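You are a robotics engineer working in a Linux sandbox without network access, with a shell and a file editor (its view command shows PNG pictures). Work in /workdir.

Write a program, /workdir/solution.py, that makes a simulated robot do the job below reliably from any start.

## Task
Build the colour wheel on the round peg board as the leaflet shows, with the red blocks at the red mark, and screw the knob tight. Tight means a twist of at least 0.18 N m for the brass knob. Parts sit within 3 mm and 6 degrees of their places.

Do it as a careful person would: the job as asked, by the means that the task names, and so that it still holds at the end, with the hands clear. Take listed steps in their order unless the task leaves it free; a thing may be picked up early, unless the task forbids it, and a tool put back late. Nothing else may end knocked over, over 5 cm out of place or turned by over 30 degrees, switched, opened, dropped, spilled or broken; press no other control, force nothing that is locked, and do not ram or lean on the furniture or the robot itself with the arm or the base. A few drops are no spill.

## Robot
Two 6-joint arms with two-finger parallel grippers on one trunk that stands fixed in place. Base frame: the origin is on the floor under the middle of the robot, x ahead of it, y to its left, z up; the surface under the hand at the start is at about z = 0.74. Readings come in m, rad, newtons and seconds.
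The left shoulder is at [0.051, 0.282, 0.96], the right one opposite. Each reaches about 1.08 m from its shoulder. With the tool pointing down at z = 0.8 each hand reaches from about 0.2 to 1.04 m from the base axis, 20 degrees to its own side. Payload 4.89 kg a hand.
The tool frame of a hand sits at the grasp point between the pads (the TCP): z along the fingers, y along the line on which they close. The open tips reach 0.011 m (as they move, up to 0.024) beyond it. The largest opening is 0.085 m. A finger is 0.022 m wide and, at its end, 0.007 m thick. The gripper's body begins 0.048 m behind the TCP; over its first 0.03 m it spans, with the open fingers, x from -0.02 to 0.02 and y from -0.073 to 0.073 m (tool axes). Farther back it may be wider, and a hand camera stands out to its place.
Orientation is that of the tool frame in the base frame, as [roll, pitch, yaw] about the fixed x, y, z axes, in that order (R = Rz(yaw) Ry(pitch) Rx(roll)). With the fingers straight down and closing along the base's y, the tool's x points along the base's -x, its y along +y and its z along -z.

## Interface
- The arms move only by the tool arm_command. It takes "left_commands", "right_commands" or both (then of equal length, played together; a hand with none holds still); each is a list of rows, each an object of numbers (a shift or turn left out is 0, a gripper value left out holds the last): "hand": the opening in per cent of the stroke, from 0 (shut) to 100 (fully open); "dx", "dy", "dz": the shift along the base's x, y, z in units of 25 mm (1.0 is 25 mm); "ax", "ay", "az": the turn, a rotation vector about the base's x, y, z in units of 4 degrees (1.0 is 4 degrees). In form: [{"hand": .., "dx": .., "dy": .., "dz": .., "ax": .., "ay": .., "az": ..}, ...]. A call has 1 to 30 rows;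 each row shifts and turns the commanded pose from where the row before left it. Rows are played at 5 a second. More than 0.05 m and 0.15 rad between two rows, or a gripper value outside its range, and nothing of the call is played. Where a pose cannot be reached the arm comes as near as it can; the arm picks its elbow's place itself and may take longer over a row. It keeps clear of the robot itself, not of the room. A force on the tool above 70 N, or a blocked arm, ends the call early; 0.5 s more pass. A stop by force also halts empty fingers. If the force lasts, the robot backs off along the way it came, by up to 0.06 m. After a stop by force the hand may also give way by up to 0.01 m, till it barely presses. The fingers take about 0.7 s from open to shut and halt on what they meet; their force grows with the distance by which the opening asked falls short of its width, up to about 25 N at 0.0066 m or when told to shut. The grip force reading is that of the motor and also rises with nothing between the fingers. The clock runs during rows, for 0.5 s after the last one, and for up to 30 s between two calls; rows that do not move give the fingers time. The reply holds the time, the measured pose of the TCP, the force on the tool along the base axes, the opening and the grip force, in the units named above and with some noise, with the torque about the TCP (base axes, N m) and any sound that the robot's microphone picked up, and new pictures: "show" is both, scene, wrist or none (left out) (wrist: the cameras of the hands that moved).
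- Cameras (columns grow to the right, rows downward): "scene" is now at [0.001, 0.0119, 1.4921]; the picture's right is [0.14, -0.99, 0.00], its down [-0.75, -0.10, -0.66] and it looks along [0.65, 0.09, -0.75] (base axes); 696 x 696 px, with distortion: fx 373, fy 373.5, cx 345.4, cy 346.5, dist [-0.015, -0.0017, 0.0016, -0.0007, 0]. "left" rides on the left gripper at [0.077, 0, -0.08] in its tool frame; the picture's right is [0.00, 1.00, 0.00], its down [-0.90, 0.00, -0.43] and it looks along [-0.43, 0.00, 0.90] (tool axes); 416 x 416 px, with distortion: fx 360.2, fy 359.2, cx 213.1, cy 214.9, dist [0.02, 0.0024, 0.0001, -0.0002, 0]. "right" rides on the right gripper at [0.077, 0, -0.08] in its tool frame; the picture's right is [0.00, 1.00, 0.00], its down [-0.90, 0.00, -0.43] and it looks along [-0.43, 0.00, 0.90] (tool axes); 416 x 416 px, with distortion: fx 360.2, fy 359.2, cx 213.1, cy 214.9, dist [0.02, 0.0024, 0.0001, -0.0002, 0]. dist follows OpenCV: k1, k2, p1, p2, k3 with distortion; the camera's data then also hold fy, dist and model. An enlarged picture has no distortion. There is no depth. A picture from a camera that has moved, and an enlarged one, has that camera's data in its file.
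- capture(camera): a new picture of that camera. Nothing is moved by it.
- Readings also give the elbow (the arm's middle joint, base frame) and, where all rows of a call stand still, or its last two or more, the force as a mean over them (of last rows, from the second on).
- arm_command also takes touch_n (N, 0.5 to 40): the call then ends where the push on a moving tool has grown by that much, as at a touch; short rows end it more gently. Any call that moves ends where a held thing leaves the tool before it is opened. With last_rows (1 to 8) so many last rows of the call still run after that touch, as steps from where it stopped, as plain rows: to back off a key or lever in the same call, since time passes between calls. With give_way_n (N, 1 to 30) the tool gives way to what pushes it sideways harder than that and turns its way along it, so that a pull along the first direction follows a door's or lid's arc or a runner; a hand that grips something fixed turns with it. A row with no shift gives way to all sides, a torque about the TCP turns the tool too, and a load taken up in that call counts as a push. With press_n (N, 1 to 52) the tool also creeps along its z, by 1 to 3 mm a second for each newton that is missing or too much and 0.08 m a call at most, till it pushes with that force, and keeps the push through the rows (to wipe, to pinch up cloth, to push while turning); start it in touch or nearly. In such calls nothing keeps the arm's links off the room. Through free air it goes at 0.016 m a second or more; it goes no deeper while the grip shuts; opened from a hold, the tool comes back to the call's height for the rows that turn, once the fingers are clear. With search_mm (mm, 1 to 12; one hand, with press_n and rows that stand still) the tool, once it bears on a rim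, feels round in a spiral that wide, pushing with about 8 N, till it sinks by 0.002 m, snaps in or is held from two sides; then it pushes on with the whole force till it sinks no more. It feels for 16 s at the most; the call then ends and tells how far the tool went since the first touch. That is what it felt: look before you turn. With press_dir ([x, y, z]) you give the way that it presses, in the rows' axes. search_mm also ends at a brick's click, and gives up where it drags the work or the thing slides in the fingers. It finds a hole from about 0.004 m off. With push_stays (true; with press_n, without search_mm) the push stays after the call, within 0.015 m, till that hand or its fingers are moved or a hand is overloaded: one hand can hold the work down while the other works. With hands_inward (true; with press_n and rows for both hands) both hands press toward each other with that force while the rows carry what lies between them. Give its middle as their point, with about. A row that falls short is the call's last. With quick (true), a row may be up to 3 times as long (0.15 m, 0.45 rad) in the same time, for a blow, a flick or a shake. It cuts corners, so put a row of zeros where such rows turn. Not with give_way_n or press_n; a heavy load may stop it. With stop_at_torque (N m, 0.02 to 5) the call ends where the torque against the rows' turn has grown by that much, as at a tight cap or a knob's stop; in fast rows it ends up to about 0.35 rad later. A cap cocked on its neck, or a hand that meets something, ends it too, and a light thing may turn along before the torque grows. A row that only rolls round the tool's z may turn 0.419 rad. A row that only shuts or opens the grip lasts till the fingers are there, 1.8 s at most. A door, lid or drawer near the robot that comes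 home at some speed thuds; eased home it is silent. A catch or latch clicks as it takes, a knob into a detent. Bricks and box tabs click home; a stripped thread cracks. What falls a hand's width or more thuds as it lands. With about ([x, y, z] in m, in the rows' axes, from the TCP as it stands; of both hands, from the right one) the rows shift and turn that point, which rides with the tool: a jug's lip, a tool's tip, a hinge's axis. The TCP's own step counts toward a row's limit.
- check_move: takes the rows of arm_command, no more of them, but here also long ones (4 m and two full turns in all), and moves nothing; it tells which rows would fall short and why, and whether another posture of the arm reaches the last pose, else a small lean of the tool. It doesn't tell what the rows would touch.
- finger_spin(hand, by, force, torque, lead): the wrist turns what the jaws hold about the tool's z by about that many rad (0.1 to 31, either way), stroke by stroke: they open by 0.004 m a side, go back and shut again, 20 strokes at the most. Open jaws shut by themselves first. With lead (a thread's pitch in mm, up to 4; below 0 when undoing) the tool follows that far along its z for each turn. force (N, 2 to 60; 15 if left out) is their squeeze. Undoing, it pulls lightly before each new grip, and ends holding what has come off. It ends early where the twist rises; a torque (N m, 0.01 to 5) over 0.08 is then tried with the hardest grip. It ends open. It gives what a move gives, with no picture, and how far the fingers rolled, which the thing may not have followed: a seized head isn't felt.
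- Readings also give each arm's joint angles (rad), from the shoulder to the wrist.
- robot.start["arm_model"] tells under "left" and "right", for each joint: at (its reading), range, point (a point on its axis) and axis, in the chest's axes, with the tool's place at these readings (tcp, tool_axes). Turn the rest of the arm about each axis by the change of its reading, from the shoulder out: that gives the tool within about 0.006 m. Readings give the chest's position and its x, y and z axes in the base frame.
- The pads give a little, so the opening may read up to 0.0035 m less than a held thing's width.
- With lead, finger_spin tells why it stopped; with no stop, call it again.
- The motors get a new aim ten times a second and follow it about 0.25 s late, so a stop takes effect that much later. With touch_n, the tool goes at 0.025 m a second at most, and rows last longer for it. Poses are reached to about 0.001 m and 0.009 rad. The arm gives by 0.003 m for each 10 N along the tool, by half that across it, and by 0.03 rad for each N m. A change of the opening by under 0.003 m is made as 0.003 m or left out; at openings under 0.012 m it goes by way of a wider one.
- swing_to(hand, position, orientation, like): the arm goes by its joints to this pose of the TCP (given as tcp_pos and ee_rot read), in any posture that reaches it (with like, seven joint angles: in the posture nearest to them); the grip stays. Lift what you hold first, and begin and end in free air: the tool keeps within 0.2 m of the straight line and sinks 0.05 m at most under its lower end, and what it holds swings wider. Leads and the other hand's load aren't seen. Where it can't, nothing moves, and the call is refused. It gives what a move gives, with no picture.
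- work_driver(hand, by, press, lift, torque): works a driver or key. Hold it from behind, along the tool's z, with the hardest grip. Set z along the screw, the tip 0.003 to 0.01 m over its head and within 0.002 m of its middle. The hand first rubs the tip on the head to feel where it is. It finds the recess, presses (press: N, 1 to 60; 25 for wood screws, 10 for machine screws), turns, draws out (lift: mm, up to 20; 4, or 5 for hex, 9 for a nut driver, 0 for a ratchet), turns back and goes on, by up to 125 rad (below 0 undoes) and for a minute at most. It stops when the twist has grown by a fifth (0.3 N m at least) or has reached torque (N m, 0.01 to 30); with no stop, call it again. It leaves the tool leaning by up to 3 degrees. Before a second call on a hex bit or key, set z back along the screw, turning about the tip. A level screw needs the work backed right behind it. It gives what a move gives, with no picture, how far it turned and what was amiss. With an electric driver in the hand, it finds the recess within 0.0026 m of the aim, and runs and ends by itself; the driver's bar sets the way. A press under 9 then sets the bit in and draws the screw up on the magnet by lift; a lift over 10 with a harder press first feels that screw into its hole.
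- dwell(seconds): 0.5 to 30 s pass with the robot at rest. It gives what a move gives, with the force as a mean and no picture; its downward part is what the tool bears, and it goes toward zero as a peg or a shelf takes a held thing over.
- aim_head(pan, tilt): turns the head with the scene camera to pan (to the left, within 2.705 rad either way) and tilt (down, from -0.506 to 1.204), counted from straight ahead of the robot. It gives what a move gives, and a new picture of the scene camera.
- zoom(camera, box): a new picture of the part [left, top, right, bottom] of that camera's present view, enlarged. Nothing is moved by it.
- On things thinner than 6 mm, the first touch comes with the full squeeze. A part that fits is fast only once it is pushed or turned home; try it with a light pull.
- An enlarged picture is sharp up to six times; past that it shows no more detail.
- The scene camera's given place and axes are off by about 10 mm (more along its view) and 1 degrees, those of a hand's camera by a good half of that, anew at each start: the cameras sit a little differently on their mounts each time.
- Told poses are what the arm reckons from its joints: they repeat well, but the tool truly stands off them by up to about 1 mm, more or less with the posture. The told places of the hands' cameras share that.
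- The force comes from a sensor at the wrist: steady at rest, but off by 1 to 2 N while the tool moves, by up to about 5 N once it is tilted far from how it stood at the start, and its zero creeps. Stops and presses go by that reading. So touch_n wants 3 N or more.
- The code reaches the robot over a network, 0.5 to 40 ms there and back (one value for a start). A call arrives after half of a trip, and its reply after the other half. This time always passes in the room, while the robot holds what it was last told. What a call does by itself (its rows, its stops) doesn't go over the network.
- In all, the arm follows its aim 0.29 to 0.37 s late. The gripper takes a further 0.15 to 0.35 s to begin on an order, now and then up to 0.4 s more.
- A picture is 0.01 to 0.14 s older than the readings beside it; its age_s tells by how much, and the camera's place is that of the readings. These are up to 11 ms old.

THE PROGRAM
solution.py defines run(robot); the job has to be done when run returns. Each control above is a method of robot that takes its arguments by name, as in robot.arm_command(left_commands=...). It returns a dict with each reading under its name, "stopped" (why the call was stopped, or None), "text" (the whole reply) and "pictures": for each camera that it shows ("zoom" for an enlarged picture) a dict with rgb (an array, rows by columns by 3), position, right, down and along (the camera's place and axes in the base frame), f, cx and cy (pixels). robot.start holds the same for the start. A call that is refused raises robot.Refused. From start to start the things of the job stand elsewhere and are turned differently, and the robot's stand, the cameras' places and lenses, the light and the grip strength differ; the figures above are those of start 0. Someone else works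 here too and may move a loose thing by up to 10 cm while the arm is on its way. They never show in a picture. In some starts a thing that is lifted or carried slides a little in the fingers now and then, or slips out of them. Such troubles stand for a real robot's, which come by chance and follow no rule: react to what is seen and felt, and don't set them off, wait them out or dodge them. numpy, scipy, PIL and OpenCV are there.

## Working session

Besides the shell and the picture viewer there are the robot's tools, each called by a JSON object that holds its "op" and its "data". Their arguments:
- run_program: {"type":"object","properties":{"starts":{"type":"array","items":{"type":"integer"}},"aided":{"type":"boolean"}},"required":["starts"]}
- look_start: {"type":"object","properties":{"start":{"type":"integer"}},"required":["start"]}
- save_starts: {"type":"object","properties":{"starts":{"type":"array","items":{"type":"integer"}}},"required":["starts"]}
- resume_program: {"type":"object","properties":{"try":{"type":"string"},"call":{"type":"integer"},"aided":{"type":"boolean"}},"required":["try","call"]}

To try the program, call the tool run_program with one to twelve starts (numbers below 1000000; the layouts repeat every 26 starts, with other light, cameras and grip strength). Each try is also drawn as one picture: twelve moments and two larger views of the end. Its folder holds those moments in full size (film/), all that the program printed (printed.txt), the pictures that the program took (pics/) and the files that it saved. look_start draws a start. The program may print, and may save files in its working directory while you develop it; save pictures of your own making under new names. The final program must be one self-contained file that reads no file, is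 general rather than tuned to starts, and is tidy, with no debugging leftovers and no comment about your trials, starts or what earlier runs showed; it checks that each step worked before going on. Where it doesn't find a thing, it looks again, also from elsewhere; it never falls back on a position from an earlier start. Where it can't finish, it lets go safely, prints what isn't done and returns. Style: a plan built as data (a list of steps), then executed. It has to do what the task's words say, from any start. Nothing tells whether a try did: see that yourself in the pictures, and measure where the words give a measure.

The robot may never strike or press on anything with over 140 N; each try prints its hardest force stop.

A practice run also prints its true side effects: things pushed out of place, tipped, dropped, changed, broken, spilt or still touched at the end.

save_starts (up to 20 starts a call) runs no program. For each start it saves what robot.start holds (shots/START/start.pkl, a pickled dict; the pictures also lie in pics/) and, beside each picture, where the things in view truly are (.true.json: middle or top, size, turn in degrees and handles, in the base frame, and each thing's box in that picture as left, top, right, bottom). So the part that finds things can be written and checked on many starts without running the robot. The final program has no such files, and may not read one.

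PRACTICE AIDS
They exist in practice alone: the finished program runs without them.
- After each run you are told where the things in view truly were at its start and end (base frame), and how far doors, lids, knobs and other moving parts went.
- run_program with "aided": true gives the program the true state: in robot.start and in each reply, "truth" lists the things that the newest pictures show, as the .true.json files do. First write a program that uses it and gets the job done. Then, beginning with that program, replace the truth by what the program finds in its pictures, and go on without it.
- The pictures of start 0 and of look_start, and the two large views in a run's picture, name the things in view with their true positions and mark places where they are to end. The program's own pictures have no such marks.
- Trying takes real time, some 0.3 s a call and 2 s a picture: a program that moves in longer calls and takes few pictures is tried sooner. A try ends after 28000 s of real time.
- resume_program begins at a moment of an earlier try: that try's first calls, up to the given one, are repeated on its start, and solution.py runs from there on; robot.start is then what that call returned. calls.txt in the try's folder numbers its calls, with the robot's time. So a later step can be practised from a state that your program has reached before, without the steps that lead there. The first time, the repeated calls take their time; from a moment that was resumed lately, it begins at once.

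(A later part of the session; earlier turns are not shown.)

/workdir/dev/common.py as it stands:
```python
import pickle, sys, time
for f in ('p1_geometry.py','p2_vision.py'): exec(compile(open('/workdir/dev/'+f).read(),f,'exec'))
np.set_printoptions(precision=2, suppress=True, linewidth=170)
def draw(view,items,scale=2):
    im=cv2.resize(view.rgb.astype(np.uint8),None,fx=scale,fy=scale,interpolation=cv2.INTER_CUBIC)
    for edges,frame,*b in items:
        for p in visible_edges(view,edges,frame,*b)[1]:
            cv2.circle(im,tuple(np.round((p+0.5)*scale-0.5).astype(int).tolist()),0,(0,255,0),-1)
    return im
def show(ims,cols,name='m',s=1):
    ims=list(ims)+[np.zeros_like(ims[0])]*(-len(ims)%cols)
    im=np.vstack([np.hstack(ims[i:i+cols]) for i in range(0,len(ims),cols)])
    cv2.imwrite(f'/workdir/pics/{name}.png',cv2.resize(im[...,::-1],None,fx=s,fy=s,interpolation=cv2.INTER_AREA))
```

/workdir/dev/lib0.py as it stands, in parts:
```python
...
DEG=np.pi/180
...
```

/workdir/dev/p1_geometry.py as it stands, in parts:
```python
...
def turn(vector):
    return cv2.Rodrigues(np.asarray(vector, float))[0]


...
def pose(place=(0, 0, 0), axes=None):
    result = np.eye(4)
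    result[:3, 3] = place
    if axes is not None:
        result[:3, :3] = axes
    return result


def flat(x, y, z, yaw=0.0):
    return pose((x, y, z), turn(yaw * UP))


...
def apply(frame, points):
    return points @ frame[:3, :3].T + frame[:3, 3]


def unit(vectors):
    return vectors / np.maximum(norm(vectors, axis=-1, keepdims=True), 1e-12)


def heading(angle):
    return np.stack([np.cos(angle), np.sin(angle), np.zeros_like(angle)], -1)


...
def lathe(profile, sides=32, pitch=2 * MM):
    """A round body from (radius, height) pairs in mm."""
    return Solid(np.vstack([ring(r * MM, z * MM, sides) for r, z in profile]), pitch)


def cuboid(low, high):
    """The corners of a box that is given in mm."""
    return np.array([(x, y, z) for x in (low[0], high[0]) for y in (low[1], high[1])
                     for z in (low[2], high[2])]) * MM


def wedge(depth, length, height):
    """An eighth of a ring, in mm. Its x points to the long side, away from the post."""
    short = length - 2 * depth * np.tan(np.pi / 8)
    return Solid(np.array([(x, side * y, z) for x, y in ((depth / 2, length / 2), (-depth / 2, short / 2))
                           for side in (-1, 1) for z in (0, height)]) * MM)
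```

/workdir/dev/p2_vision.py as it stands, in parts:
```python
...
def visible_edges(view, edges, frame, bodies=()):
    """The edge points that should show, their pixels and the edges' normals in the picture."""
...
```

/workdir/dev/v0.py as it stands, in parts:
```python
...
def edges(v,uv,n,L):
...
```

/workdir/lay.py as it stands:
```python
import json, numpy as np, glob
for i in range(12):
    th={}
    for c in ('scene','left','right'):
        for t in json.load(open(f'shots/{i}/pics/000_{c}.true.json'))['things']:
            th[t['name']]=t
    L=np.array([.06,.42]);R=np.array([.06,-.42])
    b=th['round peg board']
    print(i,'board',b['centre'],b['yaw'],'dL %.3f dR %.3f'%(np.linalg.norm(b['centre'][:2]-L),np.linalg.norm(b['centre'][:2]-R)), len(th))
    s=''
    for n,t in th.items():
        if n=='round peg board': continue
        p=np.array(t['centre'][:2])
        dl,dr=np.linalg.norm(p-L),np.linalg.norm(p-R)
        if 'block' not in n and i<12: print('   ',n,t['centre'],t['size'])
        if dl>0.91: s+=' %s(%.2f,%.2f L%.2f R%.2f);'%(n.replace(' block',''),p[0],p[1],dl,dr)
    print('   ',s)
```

View /workdir/pics/m.png

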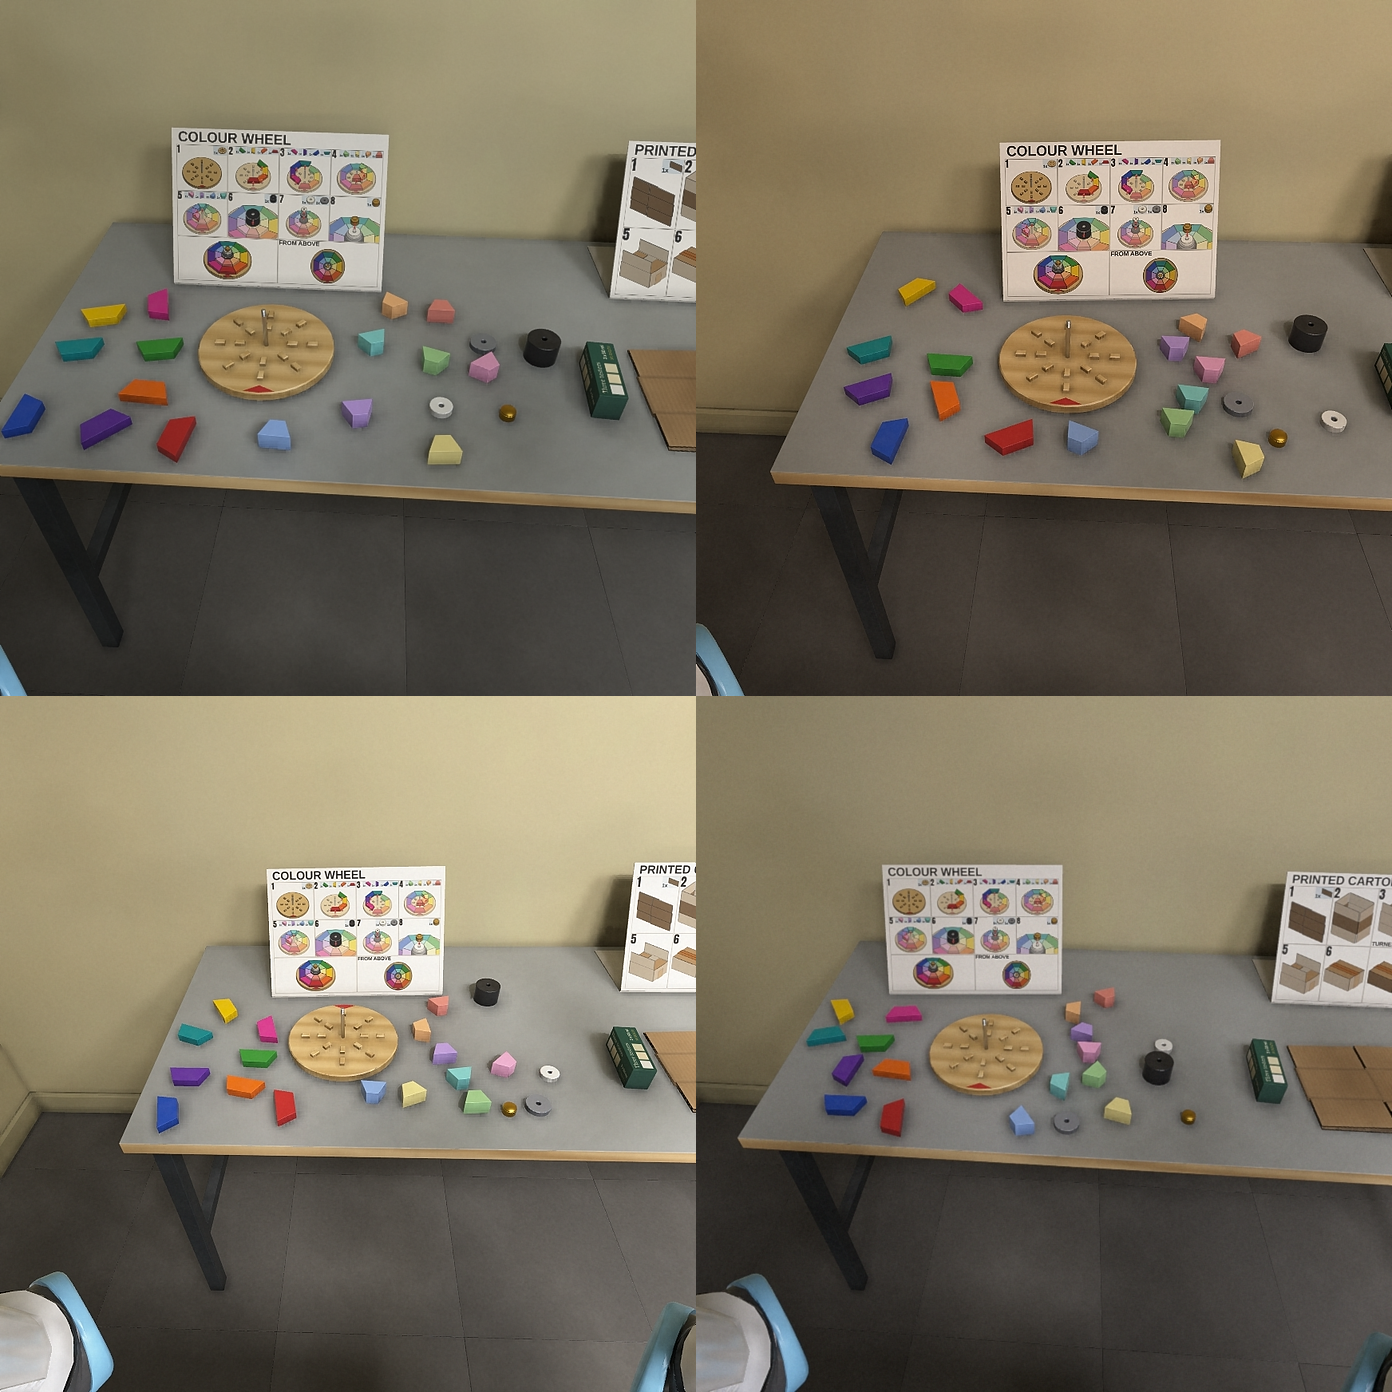

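```bash
cd /workdir; python3 lay.py
```

```text
0 board [0.854, 0.179, 0.79] -88.0 dL 0.830 dR 0.995 16
     pale red(0.98,-0.14 L1.07 R0.96); pale orange(0.99,-0.04 L1.04 R1.00); pale green(0.84,-0.12 L0.94 R0.83); pale teal(0.88,-0.01 L0.93 R0.91);
1 board [0.852, 0.175, 0.79] -93.0 dL 0.829 dR 0.991 16
     deep yellow(1.04,0.53 L0.99 R1.37); pale red(0.99,-0.11 L1.07 R0.98); pale orange(0.94,-0.03 L0.99 R0.96);
2 board [0.839, 0.011, 0.79] -90.0 dL 0.880 dR 0.890 16
     deep yellow(1.04,0.32 L0.98 R1.23); deep pink(1.01,0.22 L0.97 R1.15); pale red(0.90,-0.30 L1.11 R0.85); pale orange(0.94,-0.22 L1.09 R0.90); pale teal(0.75,-0.19 L0.92 R0.73); pale purple(0.88,-0.18 L1.01 R0.85);
3 board [0.907, 0.13, 0.79] -90.0 dL 0.895 dR 1.010 16
     deep yellow(0.98,0.48 L0.92 R1.28); deep pink(1.00,0.34 L0.94 R1.21); pale red(1.01,-0.15 L1.11 R0.99); pale orange(0.97,-0.09 L1.04 R0.97); pale green(0.82,-0.17 L0.97 R0.80); pale purple(0.88,-0.09 L0.96 R0.88);
4 board [0.877, 0.063, 0.79] -90.0 dL 0.892 dR 0.949 16
     deep yellow(1.02,0.36 L0.96 R1.23); pale red(1.01,-0.21 L1.14 R0.98); pale orange(0.99,-0.12 L1.07 R0.98); pale green(0.81,-0.23 L1.00 R0.78); pale teal(0.81,-0.10 L0.92 R0.82); pale purple(0.92,-0.13 L1.02 R0.90);
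5 board [0.862, 0.047, 0.79] 90.0 dL 0.884 dR 0.928 16
     deep yellow(0.97,0.33 L0.92 R1.18); pale red(0.98,-0.18 L1.10 R0.95); pale orange(0.89,-0.13 L0.99 R0.88); pale teal(0.74,-0.19 L0.92 R0.72); pale purple(0.82,-0.17 L0.96 R0.80);
6 board [0.858, 0.008, 0.79] -94.0 dL 0.898 dR 0.906 16
     pale red(0.93,-0.24 L1.09 R0.89); pale orange(0.94,-0.17 L1.06 R0.91); pale yellow(0.69,-0.38 L1.02 R0.63); pale green(0.75,-0.29 L0.99 R0.70); pale teal(0.72,-0.21 L0.91 R0.69); pale purple(0.80,-0.17 L0.95 R0.78);
7 board [0.85, 0.115, 0.79] 179.0 dL 0.847 dR 0.954 16
     deep yellow(1.07,0.37 L1.01 R1.28); deep pink(0.97,0.33 L0.92 R1.18); pale red(0.91,-0.18 L1.04 R0.88); pale orange(0.91,-0.09 L0.99 R0.92); pale green(0.76,-0.17 L0.91 R0.74); pale purple(0.84,-0.15 L0.97 R0.82);
8 board [0.832, 0.176, 0.79] -89.0 dL 0.810 dR 0.975 16
     pale red(1.03,-0.08 L1.10 R1.03); pale orange(0.97,-0.01 L1.01 R1.00); pale purple(0.90,-0.03 L0.96 R0.93);
9 board [0.83, 0.22, 0.79] -90.0 dL 0.796 dR 1.001 16
     pale red(0.91,0.04 L0.93 R0.96); pale orange(0.98,-0.03 L1.02 R1.00);
10 board [0.816, 0.158, 0.79] -88.0 dL 0.800 dR 0.952 16
     deep yellow(0.98,0.49 L0.93 R1.30); pale red(1.02,-0.05 L1.07 R1.02); pale orange(0.96,-0.04 L1.01 R0.97);
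11 board [0.854, 0.153, 0.79] -93.0 dL 0.838 dR 0.979 16
     pale red(0.88,-0.20 L1.03 R0.85); pale orange(0.91,-0.10 L1.00 R0.91); pale purple(0.84,-0.07 L0.92 R0.86);
```

View /workdir/pics/leaf.png

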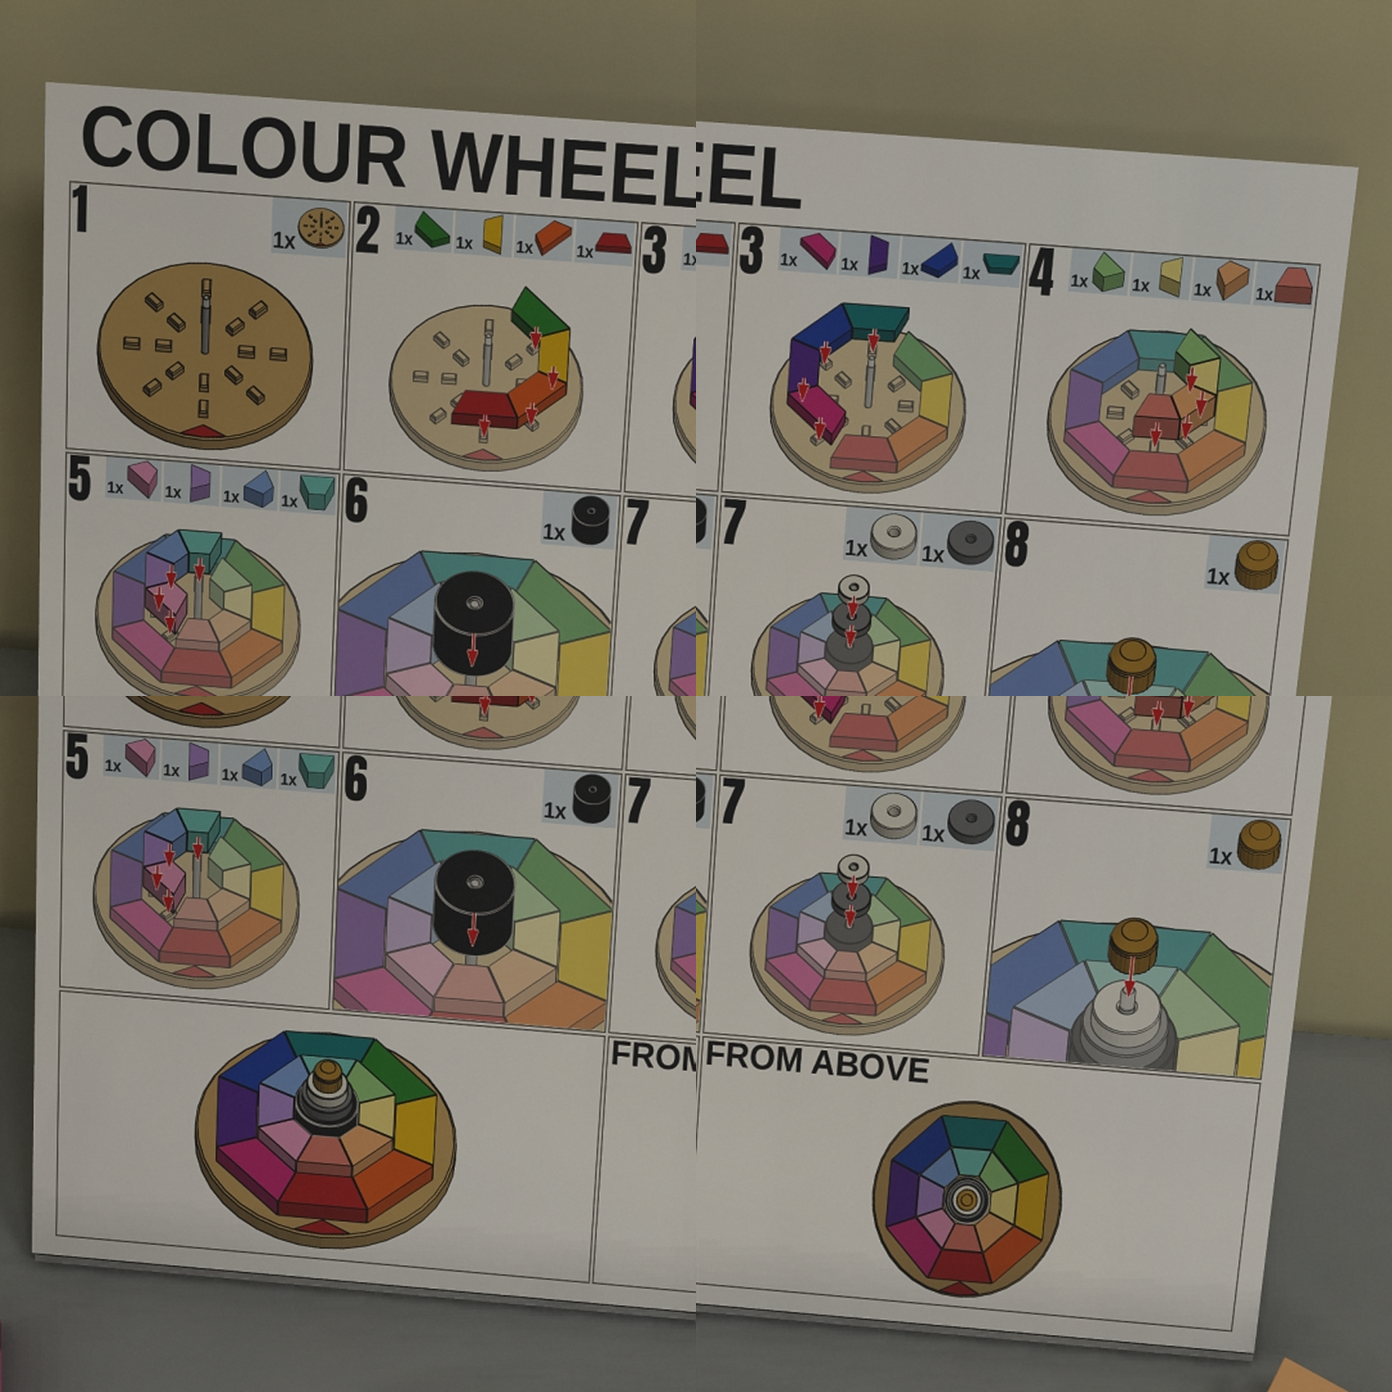

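```bash
cd /workdir/dev; python3 - <<'E'
from common import *
ims=[]
for st in (0,2,8):
    log=pickle.load(open(f'../runs/006_start{st}/log.pkl','rb'))
    for l in log:
        if l['tag']=='survey': ims.append(l['pic']['rgb'])
show(ims,6,s=0.7)
E
```

```text
(no output)
```

View /workdir/pics/m.png

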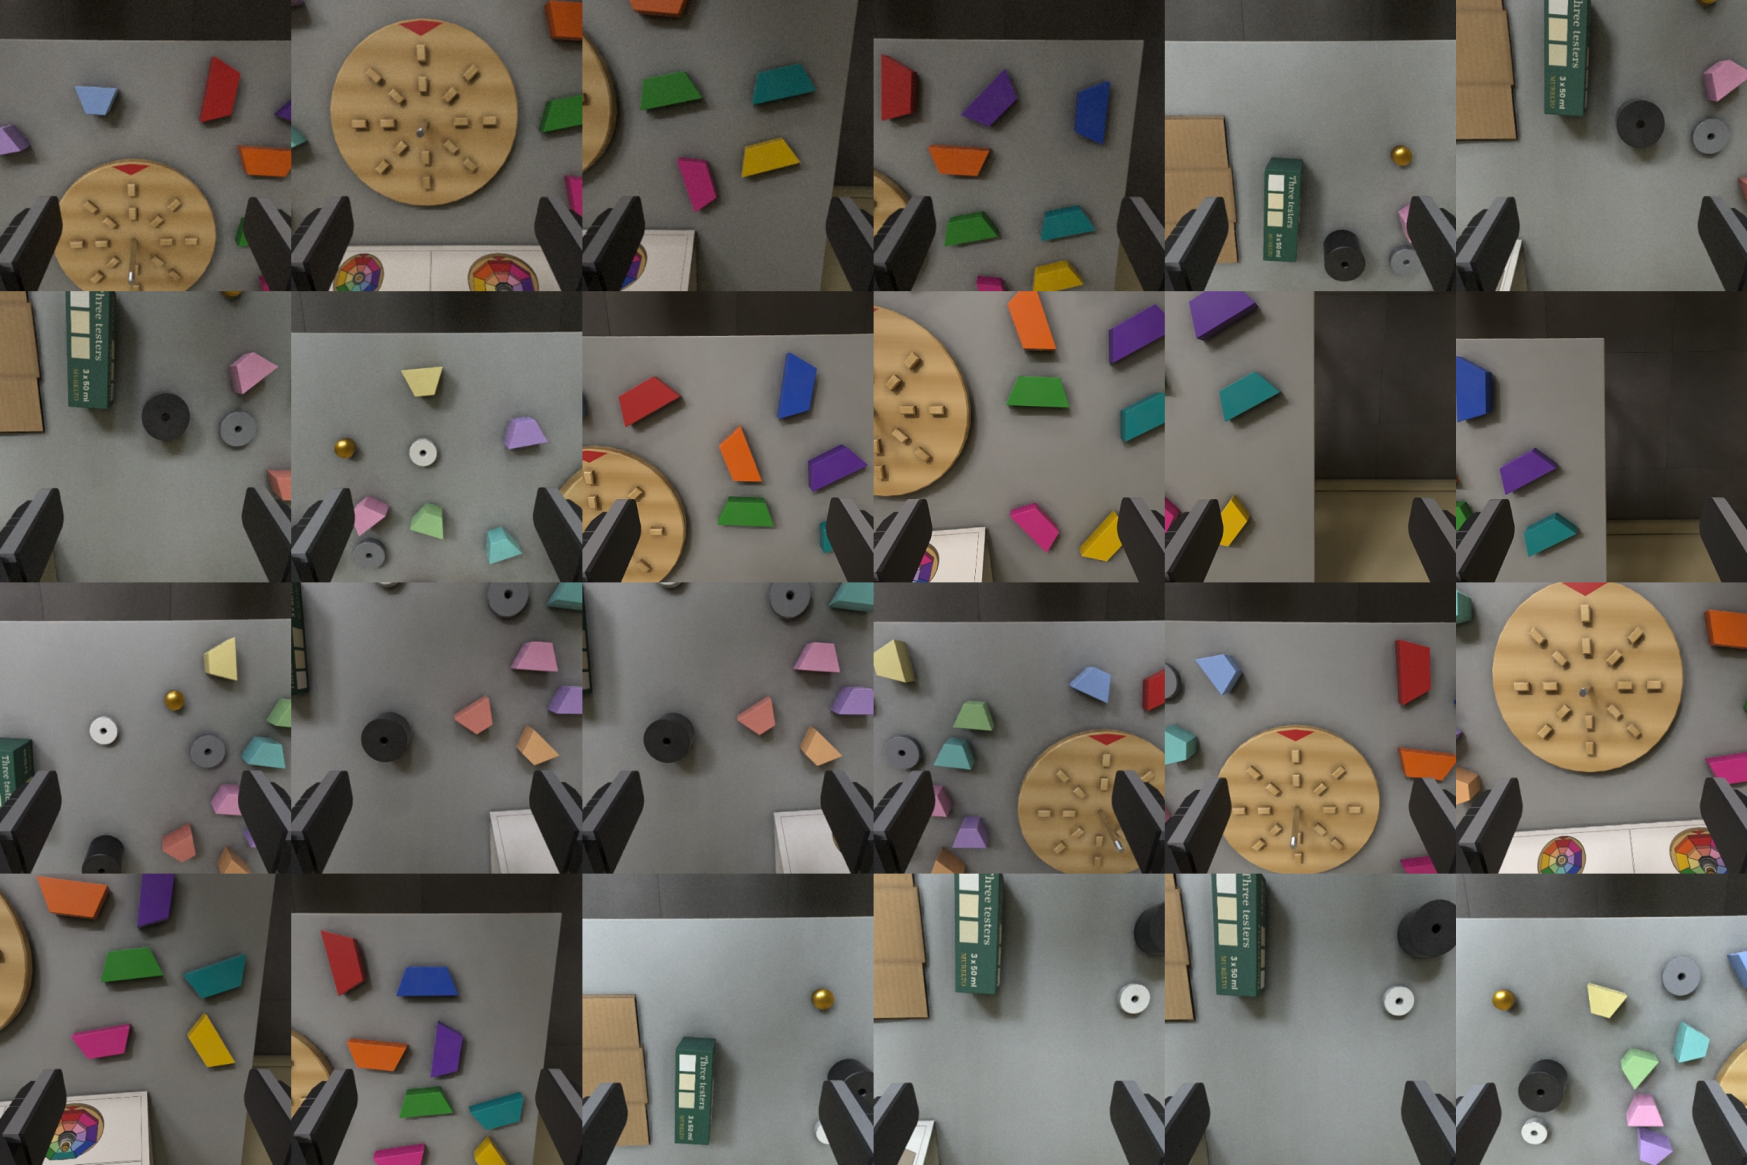

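```bash
cd /workdir/dev; python3 - <<'E'
import pickle, numpy as np
for i in range(12):
    s=pickle.load(open(f'/workdir/shots/{i}/start.pkl','rb'))
    print(i,s['chest position'],s['chest axes'][0],s['chest axes'][2],s['arm_model']['left']['point'][0],s['left_tcp_pos'],s['right_tcp_pos'],s['head pan, tilt'],s['left_joint angles'][-1],s['pictures']['scene']['position'])
E
cat > p3_things.py <<'E'


# ---------------------------------------------------------------- the kit

TABLE_GUESS = 0.74
BOARD_RADIUS = 120 * MM
BOARD_HEIGHT = 20 * MM
POST_HEIGHT = 80 * MM
PEG_HEIGHT = 8 * MM

# The board's frame lies on its top at the post, with x toward the red mark.
BOARD = lathe([(120, -20), (120, -2), (118, 0)], sides=36, pitch=3 * MM)
POST = lathe([(4, 0), (4, 78), (2.8, 80)], sides=12)
PEG = np.vstack([cuboid((-9, -5, 0), (9, 5, 6.5)), cuboid((-7.5, -3.5, 7), (7.5, 3.5, 8))])
MARK = np.array([(101, 0, 0), (114, -26, 0), (117, 0, 0), (114, 26, 0)]) * MM


class Kind:
    """A shape of part. Its frame lies in the middle of its underside."""

    def __init__(self, solid, floors, is_round=False):
        self.solid = solid
        self.floors = np.array(floors) * MM
        self.is_round = is_round
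        self.width, _, self.height = np.ptp(solid.corners, axis=0)


# floors: the heights over a part's underside to which the fingertips may go.
DEEP = Kind(wedge(36, 82, 18), (4, 6.5, 9.5))
PALE = Kind(wedge(32, 50, 31), (20,))
HUB = Kind(lathe([(29, 0), (29, 44)]), (33,), is_round=True)
GREY = Kind(lathe([(24, 0), (24, 11)]), (2.5,), is_round=True)
WHITE = Kind(lathe([(19, 0), (19, 11)]), (2.5,), is_round=True)
KNOB = Kind(lathe([(13, 0), (13, 14), (11, 17), (5, 19)]), (3,), is_round=True)
E
cat > p4_hand.py <<'E'


# ---------------------------------------------------------------- arm and hand

STROKE = 85 * MM
ARM_LENGTH = 0.817
WRIST_LINK = 0.1
WRIST_OFFSET = 0.134
HAND_LENGTH = 0.242
ROLL_LIMIT = 2.9


def fingertip(gap):
    """How far the fingers reach beyond the TCP at this opening."""
    return np.sqrt(0.0575 ** 2 - (gap / 2 - 0.0057) ** 2) - 0.033


def hand_boxes(gap):
    """The half of the hand on the tool's +y side, as pairs of low and high corners in mm."""
    y, z = gap / 2 / MM, fingertip(gap) / MM
    return np.array([((-11, y, z - 6), (11, y + 7, z)),
                     ((-11, y, z - 38), (11, y + 13, z - 5)),
                     ((-14, y, z - 46), (14, y + 20, z - 38)),
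                     ((-14, y, z - 75), (14, y + 31, z - 46)),
                     ((-20, 0, -100), (20, 0.3 * y + 60, -48)),
                     ((-55, 0, -250), (40, 40, -80)),
                     ((40, 0, -115), (97, 14, -84))])


class Reach:
    """The build of one arm, with its elbow up and its wrist link pointing outward."""

    def __init__(self, side, start):
        chest = pose(start["chest position"], np.transpose(start["chest axes"]))
        self.shoulder = apply(chest, np.array(start["arm_model"][side]["point"][0]))
        self.offset = -WRIST_OFFSET if side == "left" else WRIST_OFFSET

    def links(self, place, along):
        """The wrist's three joints, from the shoulder, and the direction of its middle link."""
        last = place - HAND_LENGTH * along - self.shoulder
        bearing = np.arctan2(last[..., 1], last[..., 0]) - np.arcsin(self.offset / norm(last[..., :2], axis=-1))
        across = heading(bearing + np.pi / 2)
        link = unit(np.cross(along, across))
        middle = last - WRIST_LINK * link
        return np.stack([middle - self.offset * across, middle, last]), link

    def roll(self, frames):
        link = self.links(frames[..., :3, 3], frames[..., :3, 2])[1]
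        return np.arctan2((link * frames[..., :3, 1]).sum(-1), -(link * frames[..., :3, 0]).sum(-1))

    def spare(self, frames):
        """How much farther the arm could stretch; below zero where it cannot take the pose."""
        first = self.links(frames[..., :3, 3], frames[..., :3, 2])[0][0]
        return np.minimum(ARM_LENGTH - norm(first, axis=-1), 0.2 * (ROLL_LIMIT - abs(self.roll(frames))))

    def between(self, a, b, shares):
        """Poses on the straight way from a to b; the last joint never passes its stop."""
        shares = np.asarray(shares)[:, None]
        place, along = (a[:3, k] + shares * (b[:3, k] - a[:3, k]) for k in (3, 2))
        along = unit(along)
        link = self.links(place, along)[1]
        roll = self.roll(a) + shares * (self.roll(b) - self.roll(a))
        x = -link * np.cos(roll) - np.cross(along, link) * np.sin(roll)
        frames = np.tile(np.eye(4), (len(shares), 1, 1))
        frames[:, :3] = np.stack([x, np.cross(along, x), along, place], -1)
        return frames


def pointing_down(yaw, lean=0.0):
    """The tool's axes for closing along the heading yaw; a positive lean lifts the camera."""
    return turn((yaw - np.pi / 2) * UP) @ np.diag([-1.0, 1.0, -1.0]) @ turn((0, lean, 0))


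def pinch(middle, yaw, lean, gap, floor, top):
    """The tool pose whose pads bear about the middle, between the heights floor and top."""
    axes = pointing_down(yaw, lean)
    pad = np.mgrid[-11:12, 0:1, -36:1].reshape(3, -1).T * MM + fingertip(gap) * UP
    pad = pad @ axes.T
    lift = floor - pad[:, 2].min()
    bearing = pad[pad[:, 2] + lift < top].mean(0)
    return pose((*(middle[:2] - bearing[:2]), lift), axes)
E
cat > common.py <<'E'
import pickle, sys, time, glob, os
for f in sorted(glob.glob('/workdir/dev/p[0-9]_*.py')): exec(compile(open(f).read(),f,'exec'))
np.set_printoptions(precision=2, suppress=True, linewidth=170)
def draw(view,items,scale=2):
    im=cv2.resize(view.rgb.astype(np.uint8),None,fx=scale,fy=scale,interpolation=cv2.INTER_CUBIC)
    for edges,frame,*b in items:
        for p in visible_edges(view,edges,frame,*b)[1]:
            cv2.circle(im,tuple(np.round((p+0.5)*scale-0.5).astype(int).tolist()),0,(0,255,0),-1)
    return im
def show(ims,cols,name='m',s=1):
    ims=list(ims)+[np.zeros_like(ims[0])]*(-len(ims)%cols)
    im=np.vstack([np.hstack(ims[i:i+cols]) for i in range(0,len(ims),cols)])
    cv2.imwrite(f'/workdir/pics/{name}.png',cv2.resize(im[...,::-1],None,fx=s,fy=s,interpolation=cv2.INTER_AREA))
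E
cat > b1.py <<'E'
from common import *
import json
s=pickle.load(open('/workdir/shots/0/start.pkl','rb'))
R={k:Reach(k,s) for k in ('left','right')}
for k in R:
    T=pose(s[k+'_tcp_pos'],Rotation.from_euler('xyz',s[k+'_ee_rot']).as_matrix())
    print(k,R[k].links(T[:3,3],T[:3,2])[0]+R[k].shoulder-[0,0,.96],R[k].roll(T),R[k].spare(T)); print(abs(R[k].between(T,T,[0.5])[0]-T).max())
def boxd(p,boxes):
    p=p/MM; p[:,1]=abs(p[:,1]); d=np.maximum(boxes[:,0]-p[:,None],p[:,None]-boxes[:,1])
    return np.where(d.max(-1)>0,norm(np.maximum(d,0),axis=-1),d.max(-1)).min(0)
post=POST.edges[:,0]-[.046,0,0]
for lean in (0,10,15,20,25,30,35,45):
    G=pinch(np.zeros(2),0,lean*DEG,.032,.020,.031)
    print(lean,G[:3,3]*1e3,boxd(apply(inv(G),post),hand_boxes(.038)))
for i in range(12):
    th={t['name']:t for t in json.load(open(f'../shots/{i}/pics/000_scene.true.json'))['things']}
    b=th['round peg board']; B=flat(*b['centre'][:2],.76,(b['yaw']-90)*DEG)
    out=[]
    for r,kind,leans,up in ((.082,DEEP,(0,15,25,35,45),.025),(.046,PALE,(25,35,45),.038)):
        G=np.array([pinch(np.zeros(2),y,sg*l*DEG,kind.width,kind.floors[-1],kind.height) for y in (0,np.pi) for l in leans for sg in (-1,1)])
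        for arms in (['left'],['left','right']):
            out.append(np.array([max(R[a].spare(pose(up*UP)@B@flat(0,0,0,k*np.pi/4)@pose((r,0,0))@G).max() for a in arms) for k in range(8)])*1e3)
    print(i,*[np.sort(o)[:3].round() for o in out],'knob',[round(1e3*R[a].spare(pose((*b['centre'][:2],.87),pointing_down(np.pi/2)))) for a in R])
E
python3 b1.py
```

```text
0 [0.0, 0.0001, 0.9601] [1.0, -0.0004, 0.0] [0.0, 0.0, 1.0] [0.06, 0.42, 0.0] [0.5909, 0.2514, 1.1199] [0.6749, -0.2603, 1.0502] [0.136, 0.855] 0.065 [1.0000e-03 1.1900e-02 1.4921e+00]
1 [-0.0001, -0.0001, 0.9598] [1.0, -0.0004, 0.0] [0.0, 0.0, 1.0] [0.06, 0.42, 0.0] [0.5087, 0.2362, 1.0733] [0.5734, -0.2178, 1.0827] [0.173, 0.599] 0.108 [0.0134 0.0173 1.5164]
2 [-0.0002, -0.0002, 0.96] [1.0, -0.0004, 0.0] [0.0, 0.0, 1.0] [0.06, 0.42, 0.0] [0.6031, 0.1595, 1.0836] [0.5208, -0.2076, 1.0688] [-0.091, 0.843] 0.222 [ 0.0023 -0.008   1.4932]
3 [0.0, 0.0, 0.96] [1.0, -0.0004, 0.0] [0.0, 0.0, 1.0] [0.06, 0.42, 0.0] [0.6203, 0.2707, 1.113] [0.5294, -0.1847, 1.063] [0.152, 0.759] 0.026 [0.0064 0.014  1.5008]
4 [-0.0001, -0.0001, 0.9599] [1.0, -0.0004, 0.0] [0.0, 0.0, 1.0] [0.06, 0.42, 0.0] [0.5285, 0.187, 1.1085] [0.6405, -0.2707, 1.0556] [0.07, 0.824] 0.202 [0.0036 0.0063 1.4949]
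5 [-0.0001, 0.0, 0.9599] [1.0, 0.0, 0.0] [0.0, 0.0, 1.0] [0.06, 0.42, 0.0] [0.6845, 0.2715, 1.0121] [0.5613, -0.3074, 1.0363] [0.028, 0.658] 0.024 [0.0124 0.0027 1.5104]
6 [-0.0, 0.0001, 0.9598] [1.0, -0.0004, 0.0] [0.0, 0.0, 1.0] [0.06, 0.42, 0.0] [0.5321, 0.176, 1.1031] [0.5226, -0.2033, 1.0842] [-0.077, 0.817] 0.222 [ 0.0039 -0.0068  1.4954]
7 [0.0001, 0.0001, 0.96] [1.0, -0.0004, 0.0] [0.0, 0.0, 1.0] [0.06, 0.42, 0.0] [0.5101, 0.2308, 1.0821] [0.6488, -0.231, 1.0627] [0.101, 0.609] 0.119 [0.014  0.0102 1.5154]
8 [-0.0, -0.0002, 0.96] [1.0, -0.0004, 0.0] [0.0, 0.0, 1.0] [0.06, 0.42, 0.0] [0.5426, 0.2876, 1.0898] [0.5755, -0.1693, 1.0756] [0.093, 0.836] -0.003 [0.0026 0.0082 1.4937]
9 [0.0, -0.0, 0.9599] [1.0, -0.0004, 0.0] [0.0, 0.0, 1.0] [0.06, 0.42, 0.0] [0.6034, 0.3835, 1.0281] [0.5462, -0.1251, 1.0805] [0.162, 0.843] -0.183 [1.4000e-03 1.4300e-02 1.4932e+00]
10 [-0.0002, 0.0001, 0.9601] [1.0, -0.0004, 0.0] [0.0, 0.0, 1.0] [0.06, 0.42, 0.0] [0.6069, 0.2571, 1.043] [0.5411, -0.1452, 1.0963] [0.148, 0.777] 0.052 [0.0055 0.0137 1.4991]
11 [-0.0, 0.0, 0.9601] [1.0, -0.0004, 0.0] [0.0, 0.0, 1.0] [0.06, 0.42, 0.0] [0.4873, 0.2772, 1.1121] [0.5924, -0.1421, 1.0228] [-0.009, 0.899] 0.019 [-1.0000e-03 -8.0000e-04  1.4882e+00]
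left [[0.5  0.39 0.4 ]
 [0.49 0.26 0.4 ]
 [0.59 0.25 0.4 ]] -0.06549067378849213 0.22072934535894084
1.1102230246251565e-16
right [[ 0.58 -0.4   0.33]
 [ 0.58 -0.26  0.33]
 [ 0.68 -0.26  0.33]] 0.04166564170865893 0.1985367207388541
3.3306690738754696e-16
0 [ 0.   -0.   43.57] [16.   10.    3.   -8.   11.57 43.7  67.96]
10 [ 0.   -2.54 45.12] [16.   10.    3.   -7.46 13.64 45.94 65.74]
15 [ 0.   -3.75 45.61] [16.   10.    3.   -5.6  15.08 47.38 65.42]
20 [ 0.   -4.91 45.91] [16.   10.    3.   -3.2  16.75 49.04 65.57]
25 [ 0.   -5.81 46.01] [16.   10.    3.   -0.64 18.55 50.82 66.1 ]
30 [ 0.   -6.55 45.91] [16.   10.    3.57  1.96 20.45 52.72 66.93]
35 [ 0.   -7.22 45.62] [16.   10.    4.38  5.   22.75 54.74 68.01]
45 [ 0.   -8.89 44.44] [16.   10.    7.94 11.3  28.68 59.53 71.23]
0 [ 55.  74. 192.] [ 55.  74. 192.] [ 90. 109. 182.] [ 90. 109. 182.] knob [82, -82]
1 [ 39.  88. 181.] [ 39.  88. 181.] [ 74. 123. 166.] [ 74. 123. 166.] knob [83, -78]
2 [ -1.  35. 128.] [ 35. 155. 163.] [ 34.  70. 126.] [ 70. 159. 170.] knob [33, 22]
3 [ -9.   9. 126.] [ -9.  43. 126.] [ 25.  44. 117.] [ 25.  55. 117.] knob [17, -97]
4 [ -1.  10. 128.] [ 10.  99. 141.] [ 34.  45. 125.] [ 45. 113. 136.] knob [21, -36]
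5 [  2.  22. 131.] [ 22. 119. 152.] [ 37.  56. 129.] [ 56. 134. 147.] knob [28, -15]
6 [ -7.   3. 122.] [ 24. 134. 146.] [ 29.  37. 119.] [ 58. 144. 153.] knob [15, 7]
7 [ 42.  53. 178.] [ 42. 103. 178.] [ 77.  89. 169.] [ 77. 114. 169.] knob [65, -41]
8 [ 73.  95. 211.] [ 73.  95. 211.] [108. 130. 201.] [108. 130. 201.] knob [102, -62]
9 [ 73. 120. 215.] [ 73. 120. 215.] [108. 155. 200.] [108. 155. 200.] knob [116, -88]
10 [ 92.  97. 226.] [ 92. 106. 226.] [126. 132. 218.] [126. 132. 218.] knob [112, -39]
11 [ 36.  76. 175.] [ 36.  85. 175.] [ 70. 110. 163.] [ 70. 110. 163.] knob [75, -66]
```

```bash
cd /workdir; grep -h move runs/005_start0/printed.txt | cut -c1-210 | sed 's/  */ /g' | head -60
```

```text
42 move left [0.6 0.45 0.95] err mm [0.4 0.6 0.5] deg [-0.2057 -0.1721 0.0909] F [0.8, 0.1, -0.1] gap 0.0851 t 45.4 
43 move right [ 0.8 -0.26 0.9 ] err mm [-0.1 0. 0.3] deg [ 0.0234 0.1719 -0.0234] F [0.0, -1.0, 0.0] gap 0.0851 t 47.1 
45 move right [ 0.83 -0.27 0.83] err mm [-0.2 -0.1 -0.1] deg [ 0.0234 -0.2292 0.034 ] F [0.0, -0.3, 0.7] gap 0.0851 t 48.3 
47 move right [ 0.7 -0.17 0.82] err mm [-0.5 -0.2 -0.6] deg [-0.0912 -0.1146 0.0339] F [0.7, -1.1, 0.1] gap 0.0851 t 50.0 
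50 move right [ 0.68 -0.17 0.8 ] err mm [0.7 0. 0.8] deg [-0.0748 0.1069 -0.0289] F [1.2, -3.2, 2.3] gap 0.0851 t 52.0 
53 move right [ 0.8 -0.27 0.83] err mm [-0.2 0. -0.3] deg [ 0.079 -0.023 0.069] F [1.1, -2.7, 2.2] gap 0.0851 t 53.5 
```

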